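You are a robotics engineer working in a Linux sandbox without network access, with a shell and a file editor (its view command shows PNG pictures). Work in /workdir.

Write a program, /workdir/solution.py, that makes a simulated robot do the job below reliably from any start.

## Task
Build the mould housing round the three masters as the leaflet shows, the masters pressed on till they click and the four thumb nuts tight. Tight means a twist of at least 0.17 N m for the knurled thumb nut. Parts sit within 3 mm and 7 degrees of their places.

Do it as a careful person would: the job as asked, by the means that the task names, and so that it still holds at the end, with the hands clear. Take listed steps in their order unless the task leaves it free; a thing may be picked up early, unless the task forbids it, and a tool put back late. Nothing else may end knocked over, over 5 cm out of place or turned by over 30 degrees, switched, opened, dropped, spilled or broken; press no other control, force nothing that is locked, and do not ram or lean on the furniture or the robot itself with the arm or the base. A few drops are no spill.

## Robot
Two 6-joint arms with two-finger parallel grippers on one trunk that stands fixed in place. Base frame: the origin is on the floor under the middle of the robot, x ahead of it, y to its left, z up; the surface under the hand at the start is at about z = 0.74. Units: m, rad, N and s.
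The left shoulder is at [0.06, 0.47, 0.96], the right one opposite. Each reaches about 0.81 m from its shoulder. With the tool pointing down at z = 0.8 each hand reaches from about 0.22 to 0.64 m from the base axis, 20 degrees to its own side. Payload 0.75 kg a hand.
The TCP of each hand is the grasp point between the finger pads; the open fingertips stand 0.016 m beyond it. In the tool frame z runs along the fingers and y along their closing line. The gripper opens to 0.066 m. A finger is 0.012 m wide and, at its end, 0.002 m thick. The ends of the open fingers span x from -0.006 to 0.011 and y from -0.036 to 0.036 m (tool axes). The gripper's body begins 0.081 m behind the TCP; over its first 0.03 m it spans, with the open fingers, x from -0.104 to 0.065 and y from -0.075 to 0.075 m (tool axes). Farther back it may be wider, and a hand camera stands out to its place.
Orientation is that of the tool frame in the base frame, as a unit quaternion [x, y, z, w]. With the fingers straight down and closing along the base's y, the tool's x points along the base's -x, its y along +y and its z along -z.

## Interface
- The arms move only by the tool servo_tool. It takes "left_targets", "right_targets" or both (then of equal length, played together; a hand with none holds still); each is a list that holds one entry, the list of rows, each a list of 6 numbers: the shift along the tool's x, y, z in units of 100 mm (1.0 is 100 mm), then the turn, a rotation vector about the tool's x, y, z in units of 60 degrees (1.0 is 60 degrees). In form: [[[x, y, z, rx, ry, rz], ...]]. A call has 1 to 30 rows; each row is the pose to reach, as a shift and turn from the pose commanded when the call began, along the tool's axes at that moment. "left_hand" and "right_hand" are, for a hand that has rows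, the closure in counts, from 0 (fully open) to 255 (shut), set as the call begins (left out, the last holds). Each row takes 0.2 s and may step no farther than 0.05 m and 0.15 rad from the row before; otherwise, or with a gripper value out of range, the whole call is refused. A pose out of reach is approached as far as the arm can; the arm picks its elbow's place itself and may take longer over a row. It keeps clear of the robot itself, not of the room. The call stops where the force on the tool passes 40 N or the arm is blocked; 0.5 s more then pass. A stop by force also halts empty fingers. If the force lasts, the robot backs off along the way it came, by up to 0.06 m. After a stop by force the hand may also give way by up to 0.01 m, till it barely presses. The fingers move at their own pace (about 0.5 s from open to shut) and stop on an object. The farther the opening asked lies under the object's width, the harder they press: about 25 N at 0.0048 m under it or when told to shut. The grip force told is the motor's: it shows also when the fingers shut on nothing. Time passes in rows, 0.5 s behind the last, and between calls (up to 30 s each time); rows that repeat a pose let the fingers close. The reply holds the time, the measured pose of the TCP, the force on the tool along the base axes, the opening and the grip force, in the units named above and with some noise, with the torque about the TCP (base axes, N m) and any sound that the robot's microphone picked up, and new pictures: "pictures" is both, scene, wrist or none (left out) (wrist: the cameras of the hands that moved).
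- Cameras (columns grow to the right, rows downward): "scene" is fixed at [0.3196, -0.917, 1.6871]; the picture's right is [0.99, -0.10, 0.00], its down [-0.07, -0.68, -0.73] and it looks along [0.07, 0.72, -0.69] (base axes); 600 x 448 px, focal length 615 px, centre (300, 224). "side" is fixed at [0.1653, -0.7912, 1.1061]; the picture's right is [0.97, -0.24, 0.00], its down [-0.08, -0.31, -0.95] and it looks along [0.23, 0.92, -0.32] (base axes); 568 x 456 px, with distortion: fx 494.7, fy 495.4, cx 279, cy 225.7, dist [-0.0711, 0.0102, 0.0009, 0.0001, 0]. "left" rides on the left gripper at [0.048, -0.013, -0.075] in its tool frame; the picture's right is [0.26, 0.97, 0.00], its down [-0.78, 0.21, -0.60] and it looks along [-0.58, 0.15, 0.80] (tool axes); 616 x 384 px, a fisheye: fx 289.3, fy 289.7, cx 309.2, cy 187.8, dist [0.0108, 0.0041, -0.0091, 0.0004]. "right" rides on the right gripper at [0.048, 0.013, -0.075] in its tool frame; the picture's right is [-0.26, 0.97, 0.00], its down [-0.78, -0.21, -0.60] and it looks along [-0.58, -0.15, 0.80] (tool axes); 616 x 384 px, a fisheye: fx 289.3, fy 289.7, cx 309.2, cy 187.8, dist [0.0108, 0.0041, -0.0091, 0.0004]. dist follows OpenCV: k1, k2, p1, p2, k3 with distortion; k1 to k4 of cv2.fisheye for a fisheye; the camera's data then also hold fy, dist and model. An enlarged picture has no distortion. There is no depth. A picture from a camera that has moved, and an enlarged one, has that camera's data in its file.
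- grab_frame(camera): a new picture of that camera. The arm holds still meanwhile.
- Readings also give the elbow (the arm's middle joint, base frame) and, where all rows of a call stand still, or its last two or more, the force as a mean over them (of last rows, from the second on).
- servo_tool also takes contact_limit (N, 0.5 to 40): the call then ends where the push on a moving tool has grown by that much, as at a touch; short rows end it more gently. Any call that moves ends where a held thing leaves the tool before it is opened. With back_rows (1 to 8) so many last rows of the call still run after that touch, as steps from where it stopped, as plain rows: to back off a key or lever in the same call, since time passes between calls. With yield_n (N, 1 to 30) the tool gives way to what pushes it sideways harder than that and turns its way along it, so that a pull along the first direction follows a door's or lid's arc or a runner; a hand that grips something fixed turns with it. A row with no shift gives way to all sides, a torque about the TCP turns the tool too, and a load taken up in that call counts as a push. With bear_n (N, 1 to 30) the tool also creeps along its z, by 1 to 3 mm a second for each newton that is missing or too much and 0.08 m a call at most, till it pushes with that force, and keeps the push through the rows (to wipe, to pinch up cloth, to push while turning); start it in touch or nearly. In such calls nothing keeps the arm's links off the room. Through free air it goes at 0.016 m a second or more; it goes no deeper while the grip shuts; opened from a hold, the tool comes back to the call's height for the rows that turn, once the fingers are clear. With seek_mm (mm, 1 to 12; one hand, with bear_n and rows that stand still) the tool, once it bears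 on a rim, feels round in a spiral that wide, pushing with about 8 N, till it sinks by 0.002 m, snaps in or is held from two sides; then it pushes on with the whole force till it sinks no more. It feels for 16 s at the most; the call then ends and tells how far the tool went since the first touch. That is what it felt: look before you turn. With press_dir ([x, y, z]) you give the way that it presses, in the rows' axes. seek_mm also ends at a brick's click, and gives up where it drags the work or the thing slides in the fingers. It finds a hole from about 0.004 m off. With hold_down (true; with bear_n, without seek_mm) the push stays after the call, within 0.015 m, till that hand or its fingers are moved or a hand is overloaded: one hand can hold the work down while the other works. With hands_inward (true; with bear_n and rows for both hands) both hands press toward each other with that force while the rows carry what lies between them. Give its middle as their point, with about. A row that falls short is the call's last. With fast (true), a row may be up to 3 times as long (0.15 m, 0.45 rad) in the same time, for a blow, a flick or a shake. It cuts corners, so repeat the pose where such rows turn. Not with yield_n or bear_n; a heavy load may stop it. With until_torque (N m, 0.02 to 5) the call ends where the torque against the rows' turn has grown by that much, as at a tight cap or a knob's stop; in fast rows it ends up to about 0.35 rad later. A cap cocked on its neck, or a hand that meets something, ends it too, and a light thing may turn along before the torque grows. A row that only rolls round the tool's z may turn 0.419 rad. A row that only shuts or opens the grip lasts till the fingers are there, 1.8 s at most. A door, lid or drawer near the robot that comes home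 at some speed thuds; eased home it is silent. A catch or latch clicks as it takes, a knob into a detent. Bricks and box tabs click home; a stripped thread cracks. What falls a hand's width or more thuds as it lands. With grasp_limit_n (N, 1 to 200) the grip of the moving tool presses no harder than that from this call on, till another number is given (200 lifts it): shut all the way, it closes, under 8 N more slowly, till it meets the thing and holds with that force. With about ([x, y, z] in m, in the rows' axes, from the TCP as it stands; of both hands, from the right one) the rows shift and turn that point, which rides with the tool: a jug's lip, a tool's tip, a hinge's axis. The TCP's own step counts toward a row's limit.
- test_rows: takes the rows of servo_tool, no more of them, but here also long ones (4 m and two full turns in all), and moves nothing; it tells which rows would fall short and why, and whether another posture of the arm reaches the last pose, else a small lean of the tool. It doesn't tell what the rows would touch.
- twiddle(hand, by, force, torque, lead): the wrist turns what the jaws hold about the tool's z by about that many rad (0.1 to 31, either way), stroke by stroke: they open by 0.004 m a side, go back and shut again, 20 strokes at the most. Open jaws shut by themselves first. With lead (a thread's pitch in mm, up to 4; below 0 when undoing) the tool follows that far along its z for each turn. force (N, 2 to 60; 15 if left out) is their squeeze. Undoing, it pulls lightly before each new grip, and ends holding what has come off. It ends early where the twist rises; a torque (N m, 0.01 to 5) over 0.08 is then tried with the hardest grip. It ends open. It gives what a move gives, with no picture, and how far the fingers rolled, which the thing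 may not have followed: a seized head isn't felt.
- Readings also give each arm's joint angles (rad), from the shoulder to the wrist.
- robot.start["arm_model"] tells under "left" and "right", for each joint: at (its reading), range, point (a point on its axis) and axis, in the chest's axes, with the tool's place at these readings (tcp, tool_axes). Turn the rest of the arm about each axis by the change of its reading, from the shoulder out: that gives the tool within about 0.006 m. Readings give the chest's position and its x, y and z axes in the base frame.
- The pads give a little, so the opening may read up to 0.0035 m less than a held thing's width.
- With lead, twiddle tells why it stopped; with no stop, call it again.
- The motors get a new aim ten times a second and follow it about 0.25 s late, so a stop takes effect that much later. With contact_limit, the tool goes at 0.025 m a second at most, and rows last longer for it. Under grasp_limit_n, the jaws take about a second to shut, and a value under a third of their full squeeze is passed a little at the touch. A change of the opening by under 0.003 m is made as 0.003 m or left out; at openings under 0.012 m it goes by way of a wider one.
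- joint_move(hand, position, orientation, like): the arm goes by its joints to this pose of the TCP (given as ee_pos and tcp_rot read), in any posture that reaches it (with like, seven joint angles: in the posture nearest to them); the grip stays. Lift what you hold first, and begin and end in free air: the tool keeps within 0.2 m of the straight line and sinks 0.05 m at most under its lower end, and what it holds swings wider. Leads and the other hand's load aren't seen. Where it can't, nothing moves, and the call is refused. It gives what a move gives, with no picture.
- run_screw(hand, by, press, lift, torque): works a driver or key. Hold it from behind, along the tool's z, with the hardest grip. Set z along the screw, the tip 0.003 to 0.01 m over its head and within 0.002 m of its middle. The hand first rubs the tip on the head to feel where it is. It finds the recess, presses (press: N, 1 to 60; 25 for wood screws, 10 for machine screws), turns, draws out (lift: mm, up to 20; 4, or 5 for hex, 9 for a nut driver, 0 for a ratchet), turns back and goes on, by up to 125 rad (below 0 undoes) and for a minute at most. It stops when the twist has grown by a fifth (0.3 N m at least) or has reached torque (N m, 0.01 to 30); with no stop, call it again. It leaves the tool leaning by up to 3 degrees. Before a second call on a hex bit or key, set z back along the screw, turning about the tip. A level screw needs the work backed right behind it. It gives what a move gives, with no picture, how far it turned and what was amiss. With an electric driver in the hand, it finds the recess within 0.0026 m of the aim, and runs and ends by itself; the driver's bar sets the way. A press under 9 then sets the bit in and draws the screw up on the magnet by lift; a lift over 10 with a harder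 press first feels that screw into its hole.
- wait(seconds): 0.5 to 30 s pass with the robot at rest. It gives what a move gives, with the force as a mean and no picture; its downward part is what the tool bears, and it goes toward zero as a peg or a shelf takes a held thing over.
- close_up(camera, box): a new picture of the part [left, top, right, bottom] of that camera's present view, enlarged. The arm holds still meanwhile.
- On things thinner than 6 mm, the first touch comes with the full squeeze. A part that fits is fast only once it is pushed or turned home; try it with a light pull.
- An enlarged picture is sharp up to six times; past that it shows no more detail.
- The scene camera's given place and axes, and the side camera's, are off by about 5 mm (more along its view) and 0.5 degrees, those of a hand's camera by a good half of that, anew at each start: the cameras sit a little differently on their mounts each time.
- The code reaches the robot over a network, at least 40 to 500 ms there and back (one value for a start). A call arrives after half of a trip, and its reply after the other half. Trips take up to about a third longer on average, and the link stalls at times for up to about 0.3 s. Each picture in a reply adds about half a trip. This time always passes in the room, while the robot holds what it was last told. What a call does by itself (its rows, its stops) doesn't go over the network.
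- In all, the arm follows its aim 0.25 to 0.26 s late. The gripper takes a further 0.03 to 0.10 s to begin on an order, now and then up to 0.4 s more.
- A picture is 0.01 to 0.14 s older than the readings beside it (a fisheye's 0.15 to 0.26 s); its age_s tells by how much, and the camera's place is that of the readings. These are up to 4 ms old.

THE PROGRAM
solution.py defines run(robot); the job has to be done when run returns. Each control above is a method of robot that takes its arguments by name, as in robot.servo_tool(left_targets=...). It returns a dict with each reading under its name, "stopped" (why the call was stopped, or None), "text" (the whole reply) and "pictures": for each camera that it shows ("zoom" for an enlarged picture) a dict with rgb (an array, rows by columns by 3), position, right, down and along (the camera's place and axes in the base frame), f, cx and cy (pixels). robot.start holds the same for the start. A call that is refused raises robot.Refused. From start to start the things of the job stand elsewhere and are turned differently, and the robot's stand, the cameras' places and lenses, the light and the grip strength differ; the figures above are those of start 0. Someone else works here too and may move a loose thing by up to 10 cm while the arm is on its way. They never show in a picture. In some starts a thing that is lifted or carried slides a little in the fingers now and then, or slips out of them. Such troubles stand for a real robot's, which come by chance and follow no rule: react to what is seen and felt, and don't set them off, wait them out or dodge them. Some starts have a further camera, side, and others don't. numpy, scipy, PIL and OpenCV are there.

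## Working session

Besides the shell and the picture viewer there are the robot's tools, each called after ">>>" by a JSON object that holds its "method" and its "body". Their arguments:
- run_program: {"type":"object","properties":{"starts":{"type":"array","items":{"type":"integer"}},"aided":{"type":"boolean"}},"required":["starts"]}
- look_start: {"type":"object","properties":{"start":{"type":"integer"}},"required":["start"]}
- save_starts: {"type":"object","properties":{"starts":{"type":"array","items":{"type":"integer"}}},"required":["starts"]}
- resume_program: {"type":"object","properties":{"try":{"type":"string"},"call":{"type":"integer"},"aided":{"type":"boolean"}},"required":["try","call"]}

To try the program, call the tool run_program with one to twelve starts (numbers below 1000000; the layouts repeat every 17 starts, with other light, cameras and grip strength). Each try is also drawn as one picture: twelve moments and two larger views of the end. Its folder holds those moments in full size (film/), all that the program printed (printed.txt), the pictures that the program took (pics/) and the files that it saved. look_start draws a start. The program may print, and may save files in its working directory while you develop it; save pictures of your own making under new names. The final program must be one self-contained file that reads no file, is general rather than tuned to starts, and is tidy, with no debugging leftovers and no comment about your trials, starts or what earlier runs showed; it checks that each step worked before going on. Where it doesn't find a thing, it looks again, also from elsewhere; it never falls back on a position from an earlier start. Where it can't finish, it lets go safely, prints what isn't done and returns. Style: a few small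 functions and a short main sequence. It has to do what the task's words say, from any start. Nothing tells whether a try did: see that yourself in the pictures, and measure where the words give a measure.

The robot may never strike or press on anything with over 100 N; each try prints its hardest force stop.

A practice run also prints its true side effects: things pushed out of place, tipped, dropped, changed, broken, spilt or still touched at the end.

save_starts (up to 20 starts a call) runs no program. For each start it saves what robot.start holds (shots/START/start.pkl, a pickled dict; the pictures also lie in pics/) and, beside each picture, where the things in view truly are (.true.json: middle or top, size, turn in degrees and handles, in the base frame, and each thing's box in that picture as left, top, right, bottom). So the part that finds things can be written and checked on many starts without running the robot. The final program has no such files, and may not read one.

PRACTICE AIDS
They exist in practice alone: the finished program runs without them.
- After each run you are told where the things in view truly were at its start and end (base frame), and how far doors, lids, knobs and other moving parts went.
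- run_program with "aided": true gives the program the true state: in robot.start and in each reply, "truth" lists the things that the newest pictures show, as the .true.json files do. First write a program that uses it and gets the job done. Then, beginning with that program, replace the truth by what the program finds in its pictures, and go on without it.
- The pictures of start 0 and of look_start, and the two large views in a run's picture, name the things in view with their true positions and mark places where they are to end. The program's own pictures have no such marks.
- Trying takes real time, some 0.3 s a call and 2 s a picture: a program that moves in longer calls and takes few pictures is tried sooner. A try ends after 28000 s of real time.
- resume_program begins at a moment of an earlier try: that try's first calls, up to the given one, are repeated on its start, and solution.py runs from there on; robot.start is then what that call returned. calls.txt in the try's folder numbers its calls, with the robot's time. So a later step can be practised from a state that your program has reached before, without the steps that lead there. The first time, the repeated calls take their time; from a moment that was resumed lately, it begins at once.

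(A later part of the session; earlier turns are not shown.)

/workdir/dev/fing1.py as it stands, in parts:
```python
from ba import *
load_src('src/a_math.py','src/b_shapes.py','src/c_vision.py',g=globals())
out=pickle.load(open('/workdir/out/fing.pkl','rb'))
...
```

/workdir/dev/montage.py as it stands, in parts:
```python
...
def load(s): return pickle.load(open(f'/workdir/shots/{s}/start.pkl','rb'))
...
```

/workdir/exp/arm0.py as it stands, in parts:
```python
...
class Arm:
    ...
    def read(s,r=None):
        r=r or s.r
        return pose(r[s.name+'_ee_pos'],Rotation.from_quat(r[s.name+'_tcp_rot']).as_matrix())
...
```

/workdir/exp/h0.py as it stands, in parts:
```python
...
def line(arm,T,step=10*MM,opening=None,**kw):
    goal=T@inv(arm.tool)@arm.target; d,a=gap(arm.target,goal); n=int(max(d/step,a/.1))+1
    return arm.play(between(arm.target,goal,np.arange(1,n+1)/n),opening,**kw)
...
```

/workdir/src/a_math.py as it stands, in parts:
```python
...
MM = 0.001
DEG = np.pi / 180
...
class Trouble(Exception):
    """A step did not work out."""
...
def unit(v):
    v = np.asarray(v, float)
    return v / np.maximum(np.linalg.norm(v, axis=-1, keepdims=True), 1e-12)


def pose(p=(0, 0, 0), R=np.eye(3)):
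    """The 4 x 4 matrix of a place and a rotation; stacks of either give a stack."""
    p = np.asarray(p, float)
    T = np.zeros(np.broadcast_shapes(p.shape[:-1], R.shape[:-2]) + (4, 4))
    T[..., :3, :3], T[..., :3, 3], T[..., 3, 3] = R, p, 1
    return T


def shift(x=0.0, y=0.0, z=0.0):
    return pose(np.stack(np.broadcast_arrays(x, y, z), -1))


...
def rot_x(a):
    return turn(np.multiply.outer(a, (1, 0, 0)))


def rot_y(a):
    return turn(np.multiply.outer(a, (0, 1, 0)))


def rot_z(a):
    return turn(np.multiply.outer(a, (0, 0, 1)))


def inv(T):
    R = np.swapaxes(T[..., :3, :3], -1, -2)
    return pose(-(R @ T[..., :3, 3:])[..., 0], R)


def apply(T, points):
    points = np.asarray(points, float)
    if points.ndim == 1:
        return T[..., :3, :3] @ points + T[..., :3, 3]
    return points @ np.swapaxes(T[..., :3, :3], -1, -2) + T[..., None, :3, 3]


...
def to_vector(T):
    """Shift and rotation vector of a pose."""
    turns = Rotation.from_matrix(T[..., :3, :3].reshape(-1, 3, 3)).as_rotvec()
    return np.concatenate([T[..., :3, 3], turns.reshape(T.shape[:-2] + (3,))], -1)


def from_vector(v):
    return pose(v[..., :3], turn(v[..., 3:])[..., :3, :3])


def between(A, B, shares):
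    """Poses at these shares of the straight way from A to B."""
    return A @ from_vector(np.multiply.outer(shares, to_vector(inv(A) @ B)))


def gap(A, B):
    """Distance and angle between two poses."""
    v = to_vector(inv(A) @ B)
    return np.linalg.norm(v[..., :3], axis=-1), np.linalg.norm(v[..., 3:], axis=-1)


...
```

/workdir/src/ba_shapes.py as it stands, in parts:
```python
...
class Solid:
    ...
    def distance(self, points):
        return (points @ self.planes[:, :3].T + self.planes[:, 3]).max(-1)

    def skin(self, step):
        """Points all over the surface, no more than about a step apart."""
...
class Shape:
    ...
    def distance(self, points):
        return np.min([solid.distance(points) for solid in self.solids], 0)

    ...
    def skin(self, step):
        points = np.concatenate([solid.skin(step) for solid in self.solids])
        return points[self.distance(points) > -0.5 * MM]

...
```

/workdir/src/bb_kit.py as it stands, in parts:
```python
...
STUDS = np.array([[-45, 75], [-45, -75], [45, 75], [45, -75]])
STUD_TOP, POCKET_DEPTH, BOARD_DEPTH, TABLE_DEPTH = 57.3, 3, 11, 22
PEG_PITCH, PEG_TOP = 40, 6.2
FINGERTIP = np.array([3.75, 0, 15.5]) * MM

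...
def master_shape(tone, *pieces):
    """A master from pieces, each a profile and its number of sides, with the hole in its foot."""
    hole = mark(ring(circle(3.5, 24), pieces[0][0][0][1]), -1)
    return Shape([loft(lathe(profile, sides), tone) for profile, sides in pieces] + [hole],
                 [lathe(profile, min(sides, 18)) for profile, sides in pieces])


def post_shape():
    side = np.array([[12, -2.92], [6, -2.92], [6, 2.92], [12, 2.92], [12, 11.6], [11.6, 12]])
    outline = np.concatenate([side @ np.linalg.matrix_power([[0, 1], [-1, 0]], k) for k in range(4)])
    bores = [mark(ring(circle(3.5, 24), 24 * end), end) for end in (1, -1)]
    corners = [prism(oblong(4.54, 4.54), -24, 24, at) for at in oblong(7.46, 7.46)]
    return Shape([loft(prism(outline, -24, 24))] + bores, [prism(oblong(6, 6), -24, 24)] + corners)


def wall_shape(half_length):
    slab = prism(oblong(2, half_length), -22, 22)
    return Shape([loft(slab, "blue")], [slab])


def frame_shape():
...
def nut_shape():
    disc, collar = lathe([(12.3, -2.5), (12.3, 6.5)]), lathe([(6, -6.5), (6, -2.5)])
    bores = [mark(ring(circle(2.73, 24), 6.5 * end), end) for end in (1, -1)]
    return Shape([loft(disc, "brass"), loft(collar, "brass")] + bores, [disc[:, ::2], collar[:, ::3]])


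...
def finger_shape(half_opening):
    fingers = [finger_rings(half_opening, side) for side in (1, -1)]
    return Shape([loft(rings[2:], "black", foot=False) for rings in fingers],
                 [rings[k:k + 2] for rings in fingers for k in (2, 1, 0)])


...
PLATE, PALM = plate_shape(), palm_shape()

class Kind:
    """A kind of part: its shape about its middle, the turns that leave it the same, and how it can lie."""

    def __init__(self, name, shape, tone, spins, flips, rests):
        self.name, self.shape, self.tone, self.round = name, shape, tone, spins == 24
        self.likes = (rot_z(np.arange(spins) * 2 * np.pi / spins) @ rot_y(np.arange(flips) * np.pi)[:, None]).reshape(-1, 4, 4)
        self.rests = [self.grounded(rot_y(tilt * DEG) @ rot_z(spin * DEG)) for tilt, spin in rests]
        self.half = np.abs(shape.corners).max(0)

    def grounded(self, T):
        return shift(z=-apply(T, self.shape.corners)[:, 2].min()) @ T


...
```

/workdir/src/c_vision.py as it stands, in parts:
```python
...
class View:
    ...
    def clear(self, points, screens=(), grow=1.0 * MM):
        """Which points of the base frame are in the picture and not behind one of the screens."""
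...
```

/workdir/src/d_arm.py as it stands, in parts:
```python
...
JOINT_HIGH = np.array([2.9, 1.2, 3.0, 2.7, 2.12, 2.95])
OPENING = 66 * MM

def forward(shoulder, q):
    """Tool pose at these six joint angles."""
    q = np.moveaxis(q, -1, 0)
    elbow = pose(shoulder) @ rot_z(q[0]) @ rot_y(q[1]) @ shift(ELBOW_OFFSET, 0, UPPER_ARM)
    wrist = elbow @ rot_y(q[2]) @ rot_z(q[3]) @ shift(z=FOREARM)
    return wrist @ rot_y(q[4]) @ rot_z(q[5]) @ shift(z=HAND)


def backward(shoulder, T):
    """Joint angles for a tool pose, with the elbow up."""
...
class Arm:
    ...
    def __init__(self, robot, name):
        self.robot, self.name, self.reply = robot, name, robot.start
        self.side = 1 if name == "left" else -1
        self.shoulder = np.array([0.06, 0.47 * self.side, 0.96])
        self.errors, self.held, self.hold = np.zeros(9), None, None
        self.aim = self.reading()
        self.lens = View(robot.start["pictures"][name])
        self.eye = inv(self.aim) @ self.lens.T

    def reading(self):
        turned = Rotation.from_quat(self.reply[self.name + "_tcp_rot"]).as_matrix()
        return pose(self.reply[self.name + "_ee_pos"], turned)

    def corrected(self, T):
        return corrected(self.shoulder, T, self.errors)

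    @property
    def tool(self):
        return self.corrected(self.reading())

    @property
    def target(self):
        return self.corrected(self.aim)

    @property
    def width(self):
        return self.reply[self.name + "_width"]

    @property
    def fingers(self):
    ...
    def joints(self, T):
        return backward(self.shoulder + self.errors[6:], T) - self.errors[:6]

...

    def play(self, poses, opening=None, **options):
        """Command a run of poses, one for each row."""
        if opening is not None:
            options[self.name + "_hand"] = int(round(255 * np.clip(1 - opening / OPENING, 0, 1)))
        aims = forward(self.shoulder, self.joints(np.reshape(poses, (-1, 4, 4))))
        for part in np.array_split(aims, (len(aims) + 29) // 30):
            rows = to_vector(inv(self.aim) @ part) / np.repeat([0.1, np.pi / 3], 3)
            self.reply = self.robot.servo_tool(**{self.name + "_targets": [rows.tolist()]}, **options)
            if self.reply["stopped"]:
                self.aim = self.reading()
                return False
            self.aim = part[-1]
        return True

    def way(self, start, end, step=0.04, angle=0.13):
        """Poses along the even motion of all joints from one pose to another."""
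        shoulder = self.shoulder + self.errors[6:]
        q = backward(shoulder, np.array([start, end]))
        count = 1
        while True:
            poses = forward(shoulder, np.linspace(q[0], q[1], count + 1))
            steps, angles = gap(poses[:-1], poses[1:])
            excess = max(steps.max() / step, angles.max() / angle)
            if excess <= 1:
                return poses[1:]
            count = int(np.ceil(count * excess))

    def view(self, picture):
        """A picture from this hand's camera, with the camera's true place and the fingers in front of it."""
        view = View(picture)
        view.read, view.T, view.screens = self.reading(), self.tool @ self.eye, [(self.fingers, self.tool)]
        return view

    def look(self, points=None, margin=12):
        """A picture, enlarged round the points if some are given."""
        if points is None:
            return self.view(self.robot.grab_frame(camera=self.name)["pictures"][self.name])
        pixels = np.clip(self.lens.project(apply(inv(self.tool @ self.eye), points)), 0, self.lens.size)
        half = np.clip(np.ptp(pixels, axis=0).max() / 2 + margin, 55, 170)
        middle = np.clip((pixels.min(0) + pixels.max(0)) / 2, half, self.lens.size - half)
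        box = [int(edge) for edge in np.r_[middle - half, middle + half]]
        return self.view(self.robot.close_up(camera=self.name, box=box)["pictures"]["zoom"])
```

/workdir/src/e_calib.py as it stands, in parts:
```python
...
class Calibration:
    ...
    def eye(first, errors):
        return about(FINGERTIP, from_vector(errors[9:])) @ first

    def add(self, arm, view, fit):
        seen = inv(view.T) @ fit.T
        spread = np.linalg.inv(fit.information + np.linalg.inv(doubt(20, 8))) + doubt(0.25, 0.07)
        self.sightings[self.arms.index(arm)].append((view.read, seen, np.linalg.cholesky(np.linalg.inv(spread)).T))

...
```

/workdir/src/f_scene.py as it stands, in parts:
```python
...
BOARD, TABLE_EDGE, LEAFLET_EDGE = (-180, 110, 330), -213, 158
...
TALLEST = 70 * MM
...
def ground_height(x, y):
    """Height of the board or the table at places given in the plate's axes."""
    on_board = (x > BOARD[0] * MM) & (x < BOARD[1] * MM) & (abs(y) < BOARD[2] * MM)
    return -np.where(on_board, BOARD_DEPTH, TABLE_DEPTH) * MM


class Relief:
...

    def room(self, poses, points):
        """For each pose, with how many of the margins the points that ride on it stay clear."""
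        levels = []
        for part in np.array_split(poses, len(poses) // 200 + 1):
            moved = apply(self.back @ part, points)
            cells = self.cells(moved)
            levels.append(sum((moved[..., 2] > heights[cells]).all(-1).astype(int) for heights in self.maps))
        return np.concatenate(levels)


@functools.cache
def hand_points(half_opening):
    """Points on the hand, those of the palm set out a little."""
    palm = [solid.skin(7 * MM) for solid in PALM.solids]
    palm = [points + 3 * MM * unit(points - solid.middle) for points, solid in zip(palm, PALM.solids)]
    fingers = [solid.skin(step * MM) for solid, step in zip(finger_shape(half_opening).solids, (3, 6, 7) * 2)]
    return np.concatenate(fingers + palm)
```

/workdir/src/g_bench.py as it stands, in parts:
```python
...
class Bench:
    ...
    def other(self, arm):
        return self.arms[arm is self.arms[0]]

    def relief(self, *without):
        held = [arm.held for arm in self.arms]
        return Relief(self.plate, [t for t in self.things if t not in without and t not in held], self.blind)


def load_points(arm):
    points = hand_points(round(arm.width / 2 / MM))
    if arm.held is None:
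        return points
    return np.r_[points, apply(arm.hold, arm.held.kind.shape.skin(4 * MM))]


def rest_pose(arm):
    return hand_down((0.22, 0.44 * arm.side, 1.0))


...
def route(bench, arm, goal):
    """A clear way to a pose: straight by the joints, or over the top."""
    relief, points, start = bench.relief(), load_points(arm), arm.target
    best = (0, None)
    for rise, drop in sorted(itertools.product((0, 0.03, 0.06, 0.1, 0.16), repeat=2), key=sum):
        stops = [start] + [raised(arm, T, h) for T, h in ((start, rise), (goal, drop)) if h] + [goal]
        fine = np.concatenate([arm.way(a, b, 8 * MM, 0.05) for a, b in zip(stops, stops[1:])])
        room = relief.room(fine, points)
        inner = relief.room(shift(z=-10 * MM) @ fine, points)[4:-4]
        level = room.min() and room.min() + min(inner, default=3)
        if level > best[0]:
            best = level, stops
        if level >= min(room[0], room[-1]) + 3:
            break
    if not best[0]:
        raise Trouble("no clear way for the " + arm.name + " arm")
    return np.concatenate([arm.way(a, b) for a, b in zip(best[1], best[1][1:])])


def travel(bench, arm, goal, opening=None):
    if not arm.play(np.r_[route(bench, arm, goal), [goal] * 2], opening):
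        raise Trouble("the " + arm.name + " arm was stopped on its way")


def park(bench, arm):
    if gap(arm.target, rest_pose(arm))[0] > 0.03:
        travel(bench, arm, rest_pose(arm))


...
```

```bash
cd /workdir && cat > dev/lag.py <<'E'
import pickle,glob,sys
from scipy.optimize import least_squares
exec(''.join(open(f).read() for f in sorted(glob.glob('src/[a-d]*.py'))))
np.set_printoptions(precision=1,suppress=True,linewidth=200)
for s in (0,2,5,10):
  start,log=pickle.load(open(f'runs/005_start{s}/log.pkl','rb'))
  for i,n in enumerate(('left','right')):
    sh=np.array([.06,.47*(1-2*i),.96]); L=[e for e in log if e['arm']==n]
    C=np.array([e['cmd'] for e in L]); qr=np.array([np.delete(e['r'][n+'_joint angles'],2) for e in L])
    qr=qr*([-1,1,1,-1,1,-1] if i==0 else 1)
    T0=pose(start[n+'_ee_pos'],Rotation.from_quat(start[n+'_tcp_rot']).as_matrix())
    S=np.sign(np.diff(backward(sh,C),axis=0))
    def f(x):
        qc=backward(sh,T0@from_vector(x[:6]/1000)@inv(T0)@C)
        return ((qc-qr)[1:]*1000-S*x[6:12]-np.r_[0,x[12:14],0,x[14],0])
    r=least_squares(lambda x:f(x).ravel(),np.zeros(15),loss='soft_l1',f_scale=2)
    print(s,n,'E',r.x[:6],'b',r.x[6:12],'sag',r.x[12:],'res',f(r.x).std(0))
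    if s==5 and i==0: print(np.c_[f(r.x)+S*r.x[6:12],np.diff(backward(sh,C),axis=0)*1000,qr[1:,2]*1000])
E
python3 dev/lag.py; cat exp/collect.py
```

```text
0 left E [-0.6 -0.8 -7.2 19.2 -6.  -1.9] b [ 1.8 11.9  7.9  2.8  2.6  7.2] sag [-10.  -16.4   0.1] res [2.8 5.6 9.8 3.1 5.6 2.7]
0 right E [-0.7  0.1 -5.5 -9.9 -6.7 -1.5] b [ 1.9 14.5 10.9  2.   3.6  1.9] sag [-13.6 -12.6   0.9] res [ 3.2  6.  11.5  4.1  7.5  4.3]
2 left E [ -1.   -1.2  -4.3   8.9 -11.3  -3.3] b [ 3.1 10.8  7.6  2.3  2.6 10.7] sag [-13.5 -10.3  -1.4] res [2.2 4.2 4.9 2.2 4.1 3.4]
2 right E [ 0.2  0.8  1.6 -0.8  1.3 -0.2] b [ 0.6 12.4  5.5  2.5 -0.   6. ] sag [-5.1  0.7 -4.8] res [2.6 7.3 9.  3.6 5.6 4.5]
5 left E [ 0.6 -0.2 -4.4  8.8 -7.3  2.4] b [ 2.1 11.9  9.7  2.7  3.4  3.8] sag [-14.7  -3.9  -5.3] res [ 2.   6.6 10.3  2.1  7.1  3.2]
[[    3.1    -8.5     8.     -6.1     1.1     0.4   504.2   -62.1   149.6 -1130.2  -142.9  -190.5  1662. ]
 [   -1.7    11.7    -6.6     2.2     2.2    -2.7  -186.5   553.3 -1138.2   464.9   905.2   -85.9   527. ]
 [   -0.4   -28.5    20.5    -1.7    -5.3    -4.9   183.1  -232.2   528.1  -310.8  -326.4  -202.4  1037. ]
 [    3.5   -14.3     5.5     3.7     4.6    -5.     27.7  -213.3   321.2     4.3  -172.2  -328.5  1375. ]
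 [   -0.1   -12.5    15.6    -1.3    -3.9     3.7  -408.2  -234.8   382.5  1005.2  -392.2  -173.   1749. ]
 [    2.9     9.8    -2.1     0.2     2.4    -5.5   294.8   220.5  -285.4  -890.9   318.5  -518.4  1480. ]
 [   -2.8     3.5    13.6     3.6   -10.2    -2.6   -57.7   280.1  -652.6   155.9   615.8   -82.8   808. ]
 [    0.1    -0.5     2.2     4.2    -0.1    -3.7   -95.2  -554.8  1210.6   886.3 -1274.5  -186.9  2035. ]
 [    3.1     8.9    -2.8    -1.5    -0.7    -6.5    17.3   530.1 -1048.6  -889.3  1138.7  -574.9   988. ]
 [   -4.6   -25.5    23.4     4.5    -9.2    -9.8   -54.7  -164.5   239.5    23.5  -150.4  -451.4  1203. ]
 [   -2.3    -8.     10.2    -4.2    -5.      1.    -15.9  -288.1   433.3   -61.5  -340.9  -300.6  1651. ]
 [   -4.5    17.8   -17.5     1.2     9.8    -5.    -20.9   445.7  -701.7    51.6   509.9  -200.3   974. ]
 [   -0.7   -11.5     8.7    -3.7    -4.8    -0.5     5.6  -257.2   545.8   -68.3  -606.3  -475.   1496. ]
 [   -3.6    13.8    -9.8     3.      1.3    -4.4  -206.6    76.4  -106.8   418.9   142.2  -487.9  1408. ]
 [   -0.1    -9.9   -12.7    -1.6     5.     -2.4   252.1  -110.    -45.5  -564.3    29.5   -12.9  1365. ]
 [    3.4    15.    -17.6    -0.9    14.4    -2.4    33.6   236.4  -227.4     8.8    99.4    -7.7  1141. ]
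 [    1.1   -14.6   -14.2     3.9    13.6    -6.3  -166.    -68.4   -98.    227.9   161.8  -227.7  1040. ]
 [   -0.4    21.3   -27.3    -2.6    16.2    -2.1   116.2   212.8  -426.9  -169.2   282.3   -63.3   620. ]
 [    4.     -5.6   -14.     -1.4    14.5    -6.6    20.5   -28.3   188.2    24.4  -207.2  -253.9   798. ]
 [   -3.9   -14.2    12.1     4.6    -5.2    -9.4   -99.9  -314.6   584.8   192.2  -494.2  -182.3  1361. ]
 [    0.8     9.3     0.9     4.6    -1.8    -3.4  -151.1    98.6   -35.3   410.     38.3  -420.5  1337. ]]
5 right E [ -0.5   0.5 -12.4 -16.7 -17.8   0.2] b [ 1.7 13.3 10.2  1.6  4.2  4.9] sag [-29.   -8.2   2.3] res [2.4 2.8 5.2 5.6 4.3 6.3]
10 left E [-2.6 -2.4  2.4  2.4 -0.8  0.8] b [ 2.1 13.3  8.3  3.1  2.4  5.1] sag [  4.9 -16.   -2.3] res [2.5 4.8 8.2 3.6 5.6 3.4]
10 right E [  1.7  -1.1 -11.  -11.4 -10.6  -2.2] b [ 0.9 12.1  3.7  3.2  0.8  3.7] sag [-33.7   5.   -0.3] res [ 2.   8.2 11.7  2.8  7.1  2.4]
def run(robot):
    rng=np.random.default_rng(1)
    arms={n:Arm(robot,n) for n in ('left','right')}
    fr=[t for t in robot.start['truth'] if 'frame' in t['name']]
    wl=[t for t in robot.start['truth'] if 'wall' in t['name']]
    c=np.array([fr[0]['centre'][0]-.025,fr[0]['centre'][1]-.22,.76])
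    log=[]
    park=lambda a: tool([.25,-a.sign*.42,1.0],yaw=0)
    for n,a in arms.items():
        o=arms['right' if n=='left' else 'left']
        o.go(park(o))
        cam=np.array([.048,.013*a.sign,-.075]); al=unit([-.58,-.15*a.sign,.8])
        az0=np.arctan2(*(c-a.sh)[[1,0]])
        Ts=[]
        while len(Ts)<N:
            T=tool([0,0,0],yaw=az0+rng.uniform(-2.8,2.8),tilt=rng.uniform(0,.9),az=az0+rng.uniform(-.8,.8))
            d=rng.uniform(.17,.3)
            v=T[:3,:3]@unit(al+[.15,0,.1])
            T[:3,3]=c-d*v-T[:3,:3]@cam
            q=a.ik(T)
            body=apply(T,[[x,y,z] for x in(-.11,.07) for y in (-.08,.08) for z in (-.07,-.12)]+[[0,0,.02]])
            if q is None or body[:,2].min()<.86 or v[2]>-.55 or body[:,0].max()>c[0]+.13: continue
            Ts.append((q[5],T))
        Ts.sort(key=lambda x:x[0])
        for _,T in Ts:
            r=a.go(T); r=a.rows([T],pictures='wrist')
            z=robot.close_up(camera=n,box=[170,10,450,290])
            log.append(dict(arm=n,cmd=T,r=r,zoom=z['pictures']['zoom']))
    for cam in ('scene','side'):
        p=robot.start['pictures'][cam]
    pickle.dump((robot.start,log),open('log.pkl','wb'))
N=22
```

```bash
cd /workdir && python3 - <<'E'
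import re
p='src/bb_kit.py'; s=open(p).read()
i=s.index('class Kind:')
s=s[:i]+'''def grasps(width, points, angles, spin=0):
    """Tool poses that pinch a part at these points across its y (turned by spin), leaned by these angles."""
    return [(pose(np.array(point) * MM) @ rot_z(spin * DEG) @ rot_y(np.pi + side * angle * DEG) @ pose(-PINCH), width * MM, angle)
            for point in points for angle in angles for side in ((1, -1) if angle else (1,))]


class Kind:
    """A kind of part: its shape about its middle, the turns that leave it the same, how it lies and how it is held."""

    def __init__(self, name, shape, tone, spins, flips, rests, holds, topple=0):
        self.name, self.shape, self.tone, self.round = name, shape, tone, spins == 24
        self.spins, self.flips, self.stances, self.topple = spins, flips, rests, topple
        self.likes = (rot_z(np.arange(spins) * 2 * np.pi / spins) @ rot_y(np.arange(flips) * np.pi)[:, None]).reshape(-1, 4, 4)
        self.rests = [self.grounded(rot_y(tilt * DEG) @ rot_z(spin * DEG)) for tilt, spin in rests]
        self.grasps, self.widths, self.angles = map(np.array, zip(*holds))
        self.half = np.abs(shape.corners).max(0)

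    def grounded(self, T):
        return shift(z=-apply(T, self.shape.corners)[:, 2].min()) @ T


def wall_kind(name, half_length, places):
    holds = grasps(4, [(0, y, 12) for y in places], (0, 15, 30, 40, 50), 90)
    return Kind(name, wall_shape(half_length), "blue", 2, 2, [(0, 0), (90, 0)], holds)


ANGLES = (0, 15, 30, 45, 60, 75, 100)
EGG_PROFILE = [(12.2, -17), (12.2, -7), (12.94, -5), (12.94, -1), (12.5, 3), (11.1, 7), (9.84, 10), (7.8, 13),
               (5.6, 15), (3.55, 16.3), (1, 17)]
EGG = Kind("egg", master_shape("orange", (EGG_PROFILE, 36)), "orange", 24, 1, [(0, 0), (105, 0)],
           grasps(25, [(0, 0, -9)], ANGLES), 24)
CONE = Kind("cone", master_shape("red", ([(12, -18), (12, -7.7), (3.3, 17), (2.6, 18)], 36)), "red", 24, 1,
            [(0, 0), (109, 0)], grasps(24, [(0, 0, -11.5)], ANGLES), 26)
CRYSTAL = Kind("crystal", master_shape("purple", ([(11.1, -18), (11.1, -10.1)], 36), ([(13, -10.1), (13, 6.9), (0.3, 18)], 6)),
               "purple", 6, 1, [(0, 0), (90, 90)],
               grasps(22.5, [(0, 0, -5)], ANGLES[:4]) + grasps(26, [(0, 0, -3)], ANGLES[3:], 90), 20)
POST = Kind("post", post_shape(), "any", 4, 2, [(0, 0), (90, 0)], grasps(24, [(0, 0, 9)], (0, 15, 30, 40, 50, 90)), 10)
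LONG_WALL, SHORT_WALL = wall_kind("long wall", 68, (-45, -22, 0, 22, 45)), wall_kind("short wall", 38, (-18, 0, 18))
FRAME = Kind("frame", frame_shape(), "any", 2, 2, [(0, 0)],
             grasps(24, [(0, 75, -0.5)], (0, 15, 30)) + grasps(24, [(45, y, -0.5) for y in (-20, 0, 20)], (0, 15, 30), 90))
NUT = Kind("nut", nut_shape(), "brass", 24, 1, [(0, 0), (90, 0)], grasps(24.6, [(0, 0, 1)], (0, 15, 30, 40, 50, 60, 90)), 24)
'''
s=s.replace("FINGERTIP = np.array([3.75, 0, 15.5]) * MM","FINGERTIP, PINCH = np.array([3.75, 0, 15.5]) * MM, np.array([3.75, 0, 14.5]) * MM")
open(p,'w').write(s)

p='src/a_math.py'; s=open(p).read()
s+='''

def seen_from(T, spread):
    """A covariance given along the base's axes, along those of a pose."""
    turned = np.kron(np.eye(2), T[:3, :3].T)
    return turned @ spread @ turned.T
'''
open(p,'w').write(s)

p='src/d_arm.py'; s=open(p).read()
i=s.index('    def play(self'); j=s.index('    def way(self')
s=s[:i]+'''    def play(self, poses, opening=None, **options):
        """Command a run of poses, one for each row; tells whether it ran to its end."""
        if opening is not None:
            options[self.name + "_hand"] = int(round(255 * np.clip(1 - opening / OPENING, 0, 1)))
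        stops = np.r_[[self.aim], forward(self.shoulder, self.joints(np.reshape(poses, (-1, 4, 4))))]
        steps, angles = gap(stops[:-1], stops[1:])
        counts = np.maximum(steps / 0.048, angles / 0.145).astype(int) + 1
        aims = np.concatenate([between(a, b, np.arange(1, n + 1) / n) for a, b, n in zip(stops, stops[1:], counts)])
        for part in np.array_split(aims, (len(aims) + 29) // 30):
            rows = to_vector(inv(self.aim) @ part) / np.repeat([0.1, np.pi / 3], 3)
            self.take(self.robot.servo_tool(**{self.name + "_targets": [rows.tolist()]}, **options))
            if self.reply["stopped"]:
                self.aim = self.reading()
                return False
            self.aim = part[-1]
        return True

    def take(self, reply):
        self.reply = reply
        self.heard += " ".join(line for line in reply["text"].splitlines() if line.startswith("heard"))

    def follow(self, poses, opening=None, rest=1):
        """Go through poses, commanding each joint ahead by as much as friction and weight hold it back."""
        q = self.joints(np.r_[[self.tool], poses])
        ahead = q[1:] + FRICTION * np.tanh(np.diff(q, axis=0) / 0.003) + SAG
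        aims = forward(self.shoulder + self.errors[6:], ahead + self.errors[:6])
        return self.play(np.r_[aims, aims[[-1] * rest]], opening)

    def grip(self, opening):
        return self.play(self.target, opening)

    def zero(self):
        """Make the commanded pose a known one."""
        turned = Rotation.from_matrix(self.aim[:3, :3]).as_quat()
        self.take(self.robot.joint_move(hand=self.name, position=self.aim[:3, 3].tolist(), orientation=turned.tolist(),
                                        like=list(self.reply[self.name + "_joint angles"])))

'''+s[j:]
s=s.replace("OPENING = 66 * MM","FRICTION, SAG = np.array([2, 12, 9, 2.5, 2.5, 4]) * 1e-3, np.array([0, -5, 0, 0, -2, 0]) * 1e-3\nOPENING = 66 * MM")
s=s.replace("self.errors, self.held, self.hold = np.zeros(9), None, None","self.errors, self.held, self.hold, self.heard = np.zeros(9), None, None, \"\"")
s=s.replace('''    @property
    def fingers(self):''','''    @property
    def load(self):
        return self.reply[self.name + "_force"][2]

    @property
    def fingers(self):''')
s=s.replace('''        half = np.clip(np.ptp(pixels, axis=0).max() / 2 + margin, 55, 170)
''','''        distance = np.linalg.norm(np.mean(points, 0) - (self.tool @ self.eye)[:3, 3])
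        half = np.clip(max(np.ptp(pixels, axis=0).max() / 2 + margin, 13 / distance), 55, 170)
''')
open(p,'w').write(s)

p='src/g_bench.py'; s=open(p).read()
s=s.replace("if not arm.play(np.r_[route(bench, arm, goal), [goal] * 2], opening):","if not arm.follow(route(bench, arm, goal), opening, 2):")
s=s.replace("relief, points, start = bench.relief(), load_points(arm), arm.target","relief, points, start = bench.relief(), load_points(arm), arm.tool")
s=s.replace("if gap(arm.target, rest_pose(arm))[0] > 0.03:","if gap(arm.tool, rest_pose(arm))[0] > 0.03:")
open(p,'w').write(s)

p='src/f_scene.py'; s=open(p).read()
i=s.index('    def room(self')
s=s[:i]+'''    def room(self, poses, points):
        """For each pose, with how many of the margins the points that ride on it stay clear."""
        levels, points = [np.zeros(0, int)], np.float32(points)
        for k in range(0, len(poses), 200):
            moved = apply(np.float32(self.back @ poses[k:k + 200]), points)
            which, low = np.nonzero((moved[..., 2] < TALLEST + 21 * MM) | (moved[..., 0] > LEAFLET_EDGE * MM))
            cells, height = self.cells(moved[which, low]), moved[which, low, 2]
            levels.append(sum(np.bincount(which, height <= heights[cells], len(moved)) == 0 for heights in self.maps))
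        return np.concatenate(levels)


@functools.cache
def hand_points(half_opening):
    """Points on the hand, those of the palm set out a little."""
    palm = [solid.skin(step * MM) for solid, step in zip(PALM.solids, (10, 8, 10, 30))]
    palm = [points + 3 * MM * unit(points - solid.middle) for points, solid in zip(palm, PALM.solids)]
    fingers = [solid.skin(step * MM) for solid, step in zip(finger_shape(half_opening).solids, (4, 8, 12) * 2)]
    return np.concatenate(fingers + palm)
'''
open(p,'w').write(s)
E
cat > src/h_plan.py <<'E'


# ---------------------------------------------------------------- choosing grasps and regrasps

REGRASP, SPARE = 4.0, 6 * MM


class Slot:
    """Where a part has to go, in the plate's axes; it begins to engage at entry above that."""

    def __init__(self, kind, x, y, z, entry, yaw=0):
        self.kind, self.T, self.entry = kind, shift(x * MM, y * MM, z * MM) @ rot_z(yaw * DEG), entry * MM
        self.thing = None


def strain(arm, relief, poses, widths, rise=30 * MM):
    """How awkward tool poses are for an arm; infinite where it cannot reach them or would touch something."""
    costs = np.full(poses.shape[:-2], np.inf)
    halves = np.broadcast_to(np.round((widths / 2 + SPARE) / MM).astype(int), costs.shape)
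    for half in np.unique(halves):
        fit = (halves == half) & (abs(poses[..., 2, 1]) < 0.2) & (poses[..., 2, 2] < -0.5)
        if fit.any():
            slack = np.minimum(arm.slack(poses[fit]), arm.slack(shift(z=rise) @ poses[fit]))
            fit[fit] = slack > 0.03
            room = relief.room(poses[fit], hand_points(int(half)))
            steep = np.maximum(poses[fit][:, 2, 2] + 0.7, 0)
            costs[fit] = 0.1 / slack[slack > 0.03] + np.array([np.inf, 3, 0.7, 0])[room] + 8 * steep
    return costs


def free_spots(bench, relief, count=9):
    """Level places, well apart and far from everything, where a part may be put down."""
    x, y = np.mgrid[-165:100:10, -305:306:10].reshape(2, -1) * MM
    grid = np.ix_(*(low + np.arange(n) * MM for low, n in zip(relief.LOW, relief.SIZE)))
    free = cv2.distanceTransform(np.uint8(relief.heights < ground_height(*grid) + 2 * MM), cv2.DIST_L2, 3)
    places = np.c_[x, y, ground_height(x, y)]
    clearance = free[relief.cells(places)] * MM
    merit = np.where(clearance > 35 * MM, np.minimum(clearance, 0.06) - 0.08 * abs(y) - 0.2 * abs(x + 0.145), -np.inf)
    spots = []
    while len(spots) < count and merit.max() > -np.inf:
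        spots.append(places[merit.argmax()])
        merit[np.linalg.norm(places - spots[-1], axis=1) < 55 * MM] = -np.inf
    return bench.plate @ pose(spots)


def stances(kind):
    """Ways to let a part go on the ground: its pose, the rest that it comes to, and how far it topples into that."""
    options = []
    for number, (tilt, spin) in enumerate(kind.stances):
        for topple in (0, kind.topple / 2, kind.topple) if tilt == 0 else (0,):
            for twist in {spin, kind.stances[-1][1]} if tilt == 0 else (spin,):
                for side in (1, -1) if tilt + topple else (1,):
                    T = kind.grounded(rot_y(side * (tilt + topple) * DEG) @ rot_z(twist * DEG))
                    for yaw in range(0, 360, 15):
                        rest = (yaw + 90 - 90 * side) % (360 // kind.flips) if tilt else (yaw + twist) % (360 // kind.spins)
                        options.append((rot_z(yaw * DEG) @ T, 24 * number + rest // 15, topple))
    return map(np.array, zip(*options))


@functools.cache
def hands_apart(kind):
    """For each grasp of one hand and each of the other (on each like of the part), whether both fit on it at once."""
    second = (kind.likes[:, None] @ kind.grasps).reshape(-1, 4, 4)
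    points = np.r_[PALM.skin(20 * MM), finger_shape(8).skin(9 * MM)]
    solids = PALM.solids + finger_shape(8).solids
    apart = np.zeros((len(kind.grasps), len(second)), bool)
    for k, first in enumerate(kind.grasps):
        wide = np.flatnonzero(second[:, :3, 2] @ first[:3, 2] < 0.2)
        moved = apply(inv(first) @ second[wide], points)
        apart[k, wide] = np.all([solid.distance(moved).min(1) > 12 * MM for solid in solids], 0)
    return apart.reshape(len(kind.grasps), len(kind.likes), -1)


class Plan:
    """The cheapest way to get a part into its slot, by way of the board or the other hand where need be."""

    def __init__(self, bench, thing, slot):
        self.bench, self.thing, self.slot, self.kind = bench, thing, slot, thing.kind
        self.relief = bench.relief(thing)
        self.seats = bench.plate @ slot.T @ self.kind.likes
        self.onward = np.array([self.seating(arm, self.kind.grasps, self.kind.widths).min(0) for arm in bench.arms])
        self.direct, self.stops = self.onward.copy(), None

    def seating(self, arm, grasps, widths):
        lean = np.arccos(np.clip(-grasps[:, 2, 2], -1, 1))
        off_centre = np.hypot(*apply(grasps, PINCH)[:, :2].T)
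        costs = strain(arm, self.relief, self.seats[:, None] @ grasps, widths - 3 * MM, self.slot.entry + 12 * MM)
        return costs + 4 * lean ** 2 + 20 * off_centre

    def add_stops(self):
        """Work out what it costs to go on from each place and rest on the board."""
        kind, spots = self.kind, free_spots(self.bench, self.relief)
        poses, rests, topples = stances(kind)
        self.stops = (spots[:, None] @ poses).reshape(-1, 4, 4)
        rests = (48 * np.arange(len(spots))[:, None] + rests).ravel()
        topples = np.tile(topples, len(spots))
        costs = np.array([strain(arm, self.relief, self.stops[:, None] @ kind.grasps, kind.widths) for arm in self.bench.arms])
        for _ in range(3):
            worth = np.full(rests.max() + 1, np.inf)
            np.minimum.at(worth, rests[topples == 0], (costs + self.onward[:, None]).min((0, 2))[topples == 0])
            self.worth = worth[rests] + REGRASP + topples / 20
            self.onward = np.minimum(self.direct, (costs + self.worth[:, None]).min(1))

    def meetings(self, giver, grasps):
        """For a wall in these grasps: the cheapest pose in the air to pass it on, and the other hand's grasp."""
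        kind, taker = self.kind, self.bench.other(giver)
        air = pose((0.34, 0, 0.93)) @ (rot_x(np.arange(24) * 15 * DEG) @ rot_z(np.array([0, np.pi]))[:, None]).reshape(-1, 4, 4)
        second = (kind.likes[:, None] @ kind.grasps).reshape(-1, 4, 4)
        costs = []
        for arm, held in ((giver, grasps), (taker, second)):
            poses = air[:, None] @ held
            slack = np.minimum(arm.slack(poses), arm.slack(poses @ shift(z=-50 * MM)))
            costs.append(np.where((slack > 0.1) & (poses[..., 2, 2] < 0.05), 0.2 / np.maximum(slack, 0.1), np.inf))
        nearest = np.add(*gap(grasps[:, None], kind.grasps) * np.array([30, 1])[:, None, None]).argmin(1)
        onward = np.tile(self.direct[self.bench.arms.index(taker)], len(kind.likes))
        taking = np.where(hands_apart(kind).reshape(len(kind.grasps), -1)[nearest], onward, np.inf)
        total = (costs[0].T[:, :, None] + costs[1] + taking[:, None]).reshape(len(grasps), -1)
        where, which = np.unravel_index(total.argmin(1), costs[1].shape)
        return total.min(1) + REGRASP, air[where], which

    def first_grasp(self):
        """Cost, arm, like of the part and number of the grasp with which to pick it up."""
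        kind = self.kind
        poses = (self.thing.T @ kind.likes)[:, None] @ kind.grasps
        costs = np.array([strain(arm, self.relief, poses, kind.widths) for arm in self.bench.arms])
        costs += 2 * (1 + poses[..., 2, 2])
        if (costs + self.onward[:, None]).min() > REGRASP + 2:
            if kind.topple:
                self.add_stops()
            elif kind.tone == "blue":
                self.onward = np.minimum(self.direct, [self.meetings(arm, kind.grasps)[0] for arm in self.bench.arms])
        total = costs + self.onward[:, None]
        side, like, number = np.unravel_index(total.argmin(), total.shape)
        return total.min(), self.bench.arms[side], like, number

    def next_move(self, arm):
        """What to do with the part as it truly sits in the hand: the kind of move and its goal."""
        grasp, width = inv(arm.hold)[None], np.array([arm.width + 1.5 * MM])
        costs = self.seating(arm, grasp, width)[:, 0]
        options = [(costs.min(), "seat", self.seats[costs.argmin()])]
        if costs.min() > REGRASP and self.kind.topple:
            if self.stops is None:
                self.add_stops()
            costs = strain(arm, self.relief, self.stops @ grasp, width) + self.worth
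            options.append((costs.min(), "rest", self.stops[costs.argmin()]))
        elif costs.min() > REGRASP and self.kind.tone == "blue":
            costs, air, which = self.meetings(arm, grasp)
            options.append((costs[0], "pass", (air[0], *divmod(which[0], len(self.kind.grasps)))))
        cost, move, goal = min(options, key=lambda option: option[0])
        if cost == np.inf:
            raise Trouble("no way to go on with the " + self.kind.name)
        return move, goal


def leaflet():
    """All slots in the order of the leaflet's steps."""
    top = 48 - POCKET_DEPTH
    return ([Slot(kind, 0, y, kind.half[2] / MM + 1, PEG_TOP - 1) for kind, y in ((EGG, 40), (CRYSTAL, 0), (CONE, -40))]
            + [Slot(POST, x, y, top - 24, STUD_TOP + POCKET_DEPTH) for x, y in STUDS[::-1]]
            + [Slot(LONG_WALL, x, 0, 22, top) for x in (45, -45)]
            + [Slot(SHORT_WALL, 0, y, 22, top, 90) for y in (75, -75)]
            + [Slot(FRAME, 0, 0, top + 3, STUD_TOP - top)]
            + [Slot(NUT, x, y, STUD_TOP + 5, 1.5) for x, y in STUDS[::-1]])
E
python3 - <<'E'
import json,glob
t=json.load(open('/workdir/shots/0/pics/000_scene.true.json')) if glob.glob('/workdir/shots/0/pics/000_scene.true.json') else print(glob.glob('/workdir/shots/0/*/*'))
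print([x for x in (t if isinstance(t,list) else t['things']) if 'egg' in x['name'] or 'post' in x['name']][-3:])
E
cat dev/truths.py; sed -n 1,30p exp/parts.py
```

```text
[{'name': 'slotted corner post', 'centre': [0.337, 0.173, 0.775], 'size': [0.024, 0.024, 0.048], 'yaw': -44.0, 'tilt': 0, 'foot_top_z': [0.751, 0.799], 'box': [255, 173, 270, 198]}, {'name': 'slotted corner post', 'centre': [0.256, 0.027, 0.752], 'size': [0.024, 0.024, 0.048], 'yaw': 28.0, 'tilt': 90, 'foot_top_z': [0.74, 0.764], 'box': [216, 232, 241, 248]}, {'name': 'orange egg master', 'centre': [0.339, -0.024, 0.762], 'size': [0.026, 0.026, 0.034], 'yaw': -140.0, 'tilt': 105, 'foot_top_z': [0.744, 0.781], 'box': [261, 243, 278, 257]}]
import json,glob
for s in range(17):
    th={}
    for f in glob.glob(f'/workdir/shots/{s}/pics/*.true.json'):
        for t in json.load(open(f))['things']:
            th[(t['name'],tuple(t['centre']))]=t
    print('---',s,len(th))
    for k in sorted(th):
        t=th[k]
        if 'wall' in k[0] and not ('long' in k[0] and t['centre'][0]>0.53): continue
        print('  ',k[0].split()[-2]+k[0].split()[-1][0],t['centre'],t['yaw'],t['tilt'],{a:b for a,b in t.items() if a not in('name','centre','yaw','tilt','box','size','foot_top_z')} or '')
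def run(robot):
    rng=np.random.default_rng(1)
    arms={n:Arm(robot,n) for n in ('left','right')}
    truth=robot.start['truth']; log=[]
    park=lambda a: tool([.25,-a.sign*.42,1.0],yaw=0)
    if 'side' in robot.start['pictures']:
        a=arms['right']; arms['left'].go(park(arms['left']))
        cam=robot.start['pictures']['side']; e=np.array(cam['position'])
        p=np.array([.42,-.2,1.0]); az=np.arctan2(*(p-e)[[1,0]])
        for hand in (0,255):
            for k in (0,1,-1,-2):
                d=unit(p-e); z=unit(np.cross(d,np.cross(d,[0,0,1.])))
                R=np.c_[-d,np.cross(z,-d),z]
                T=pose(p,R)@rot_z(k*np.pi/2)
                if a.ik(T) is None: print('no',k); continue
                a.go(T,right_hand=hand); r=a.rows([T]*2)
                c=apply(inv(pose(e,np.c_[cam['right'],cam['down'],cam['along']])),apply(T,[0,0,-.07]))
                u=c[:2]/c[2]*cam['f']+[cam['cx'],cam['cy']]; h=.14/c[2]*cam['f']
                try:
                    z=robot.close_up(camera='side',box=[int(max(0,u[0]-h)),int(max(0,u[1]-h)),int(min(u[0]+h,cam['rgb'].shape[1])),int(min(u[1]+h,cam['rgb'].shape[0]))])
                    log.append(dict(what='hand',k=k,hand=hand,r=r,zoom=z['pictures']['zoom']))
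                except Exception as ex: print(ex)
        a.rows([a.cmd],right_hand=0)
    frame=[t for t in truth if 'frame' in t['name']][0]['centre']
    seen=set()
    for n,a in arms.items():
        o=arms['right' if n=='left' else 'left']
        o.go(park(o))
        cam=np.array([.048,.013*a.sign,-.075])
        for t in truth:
```

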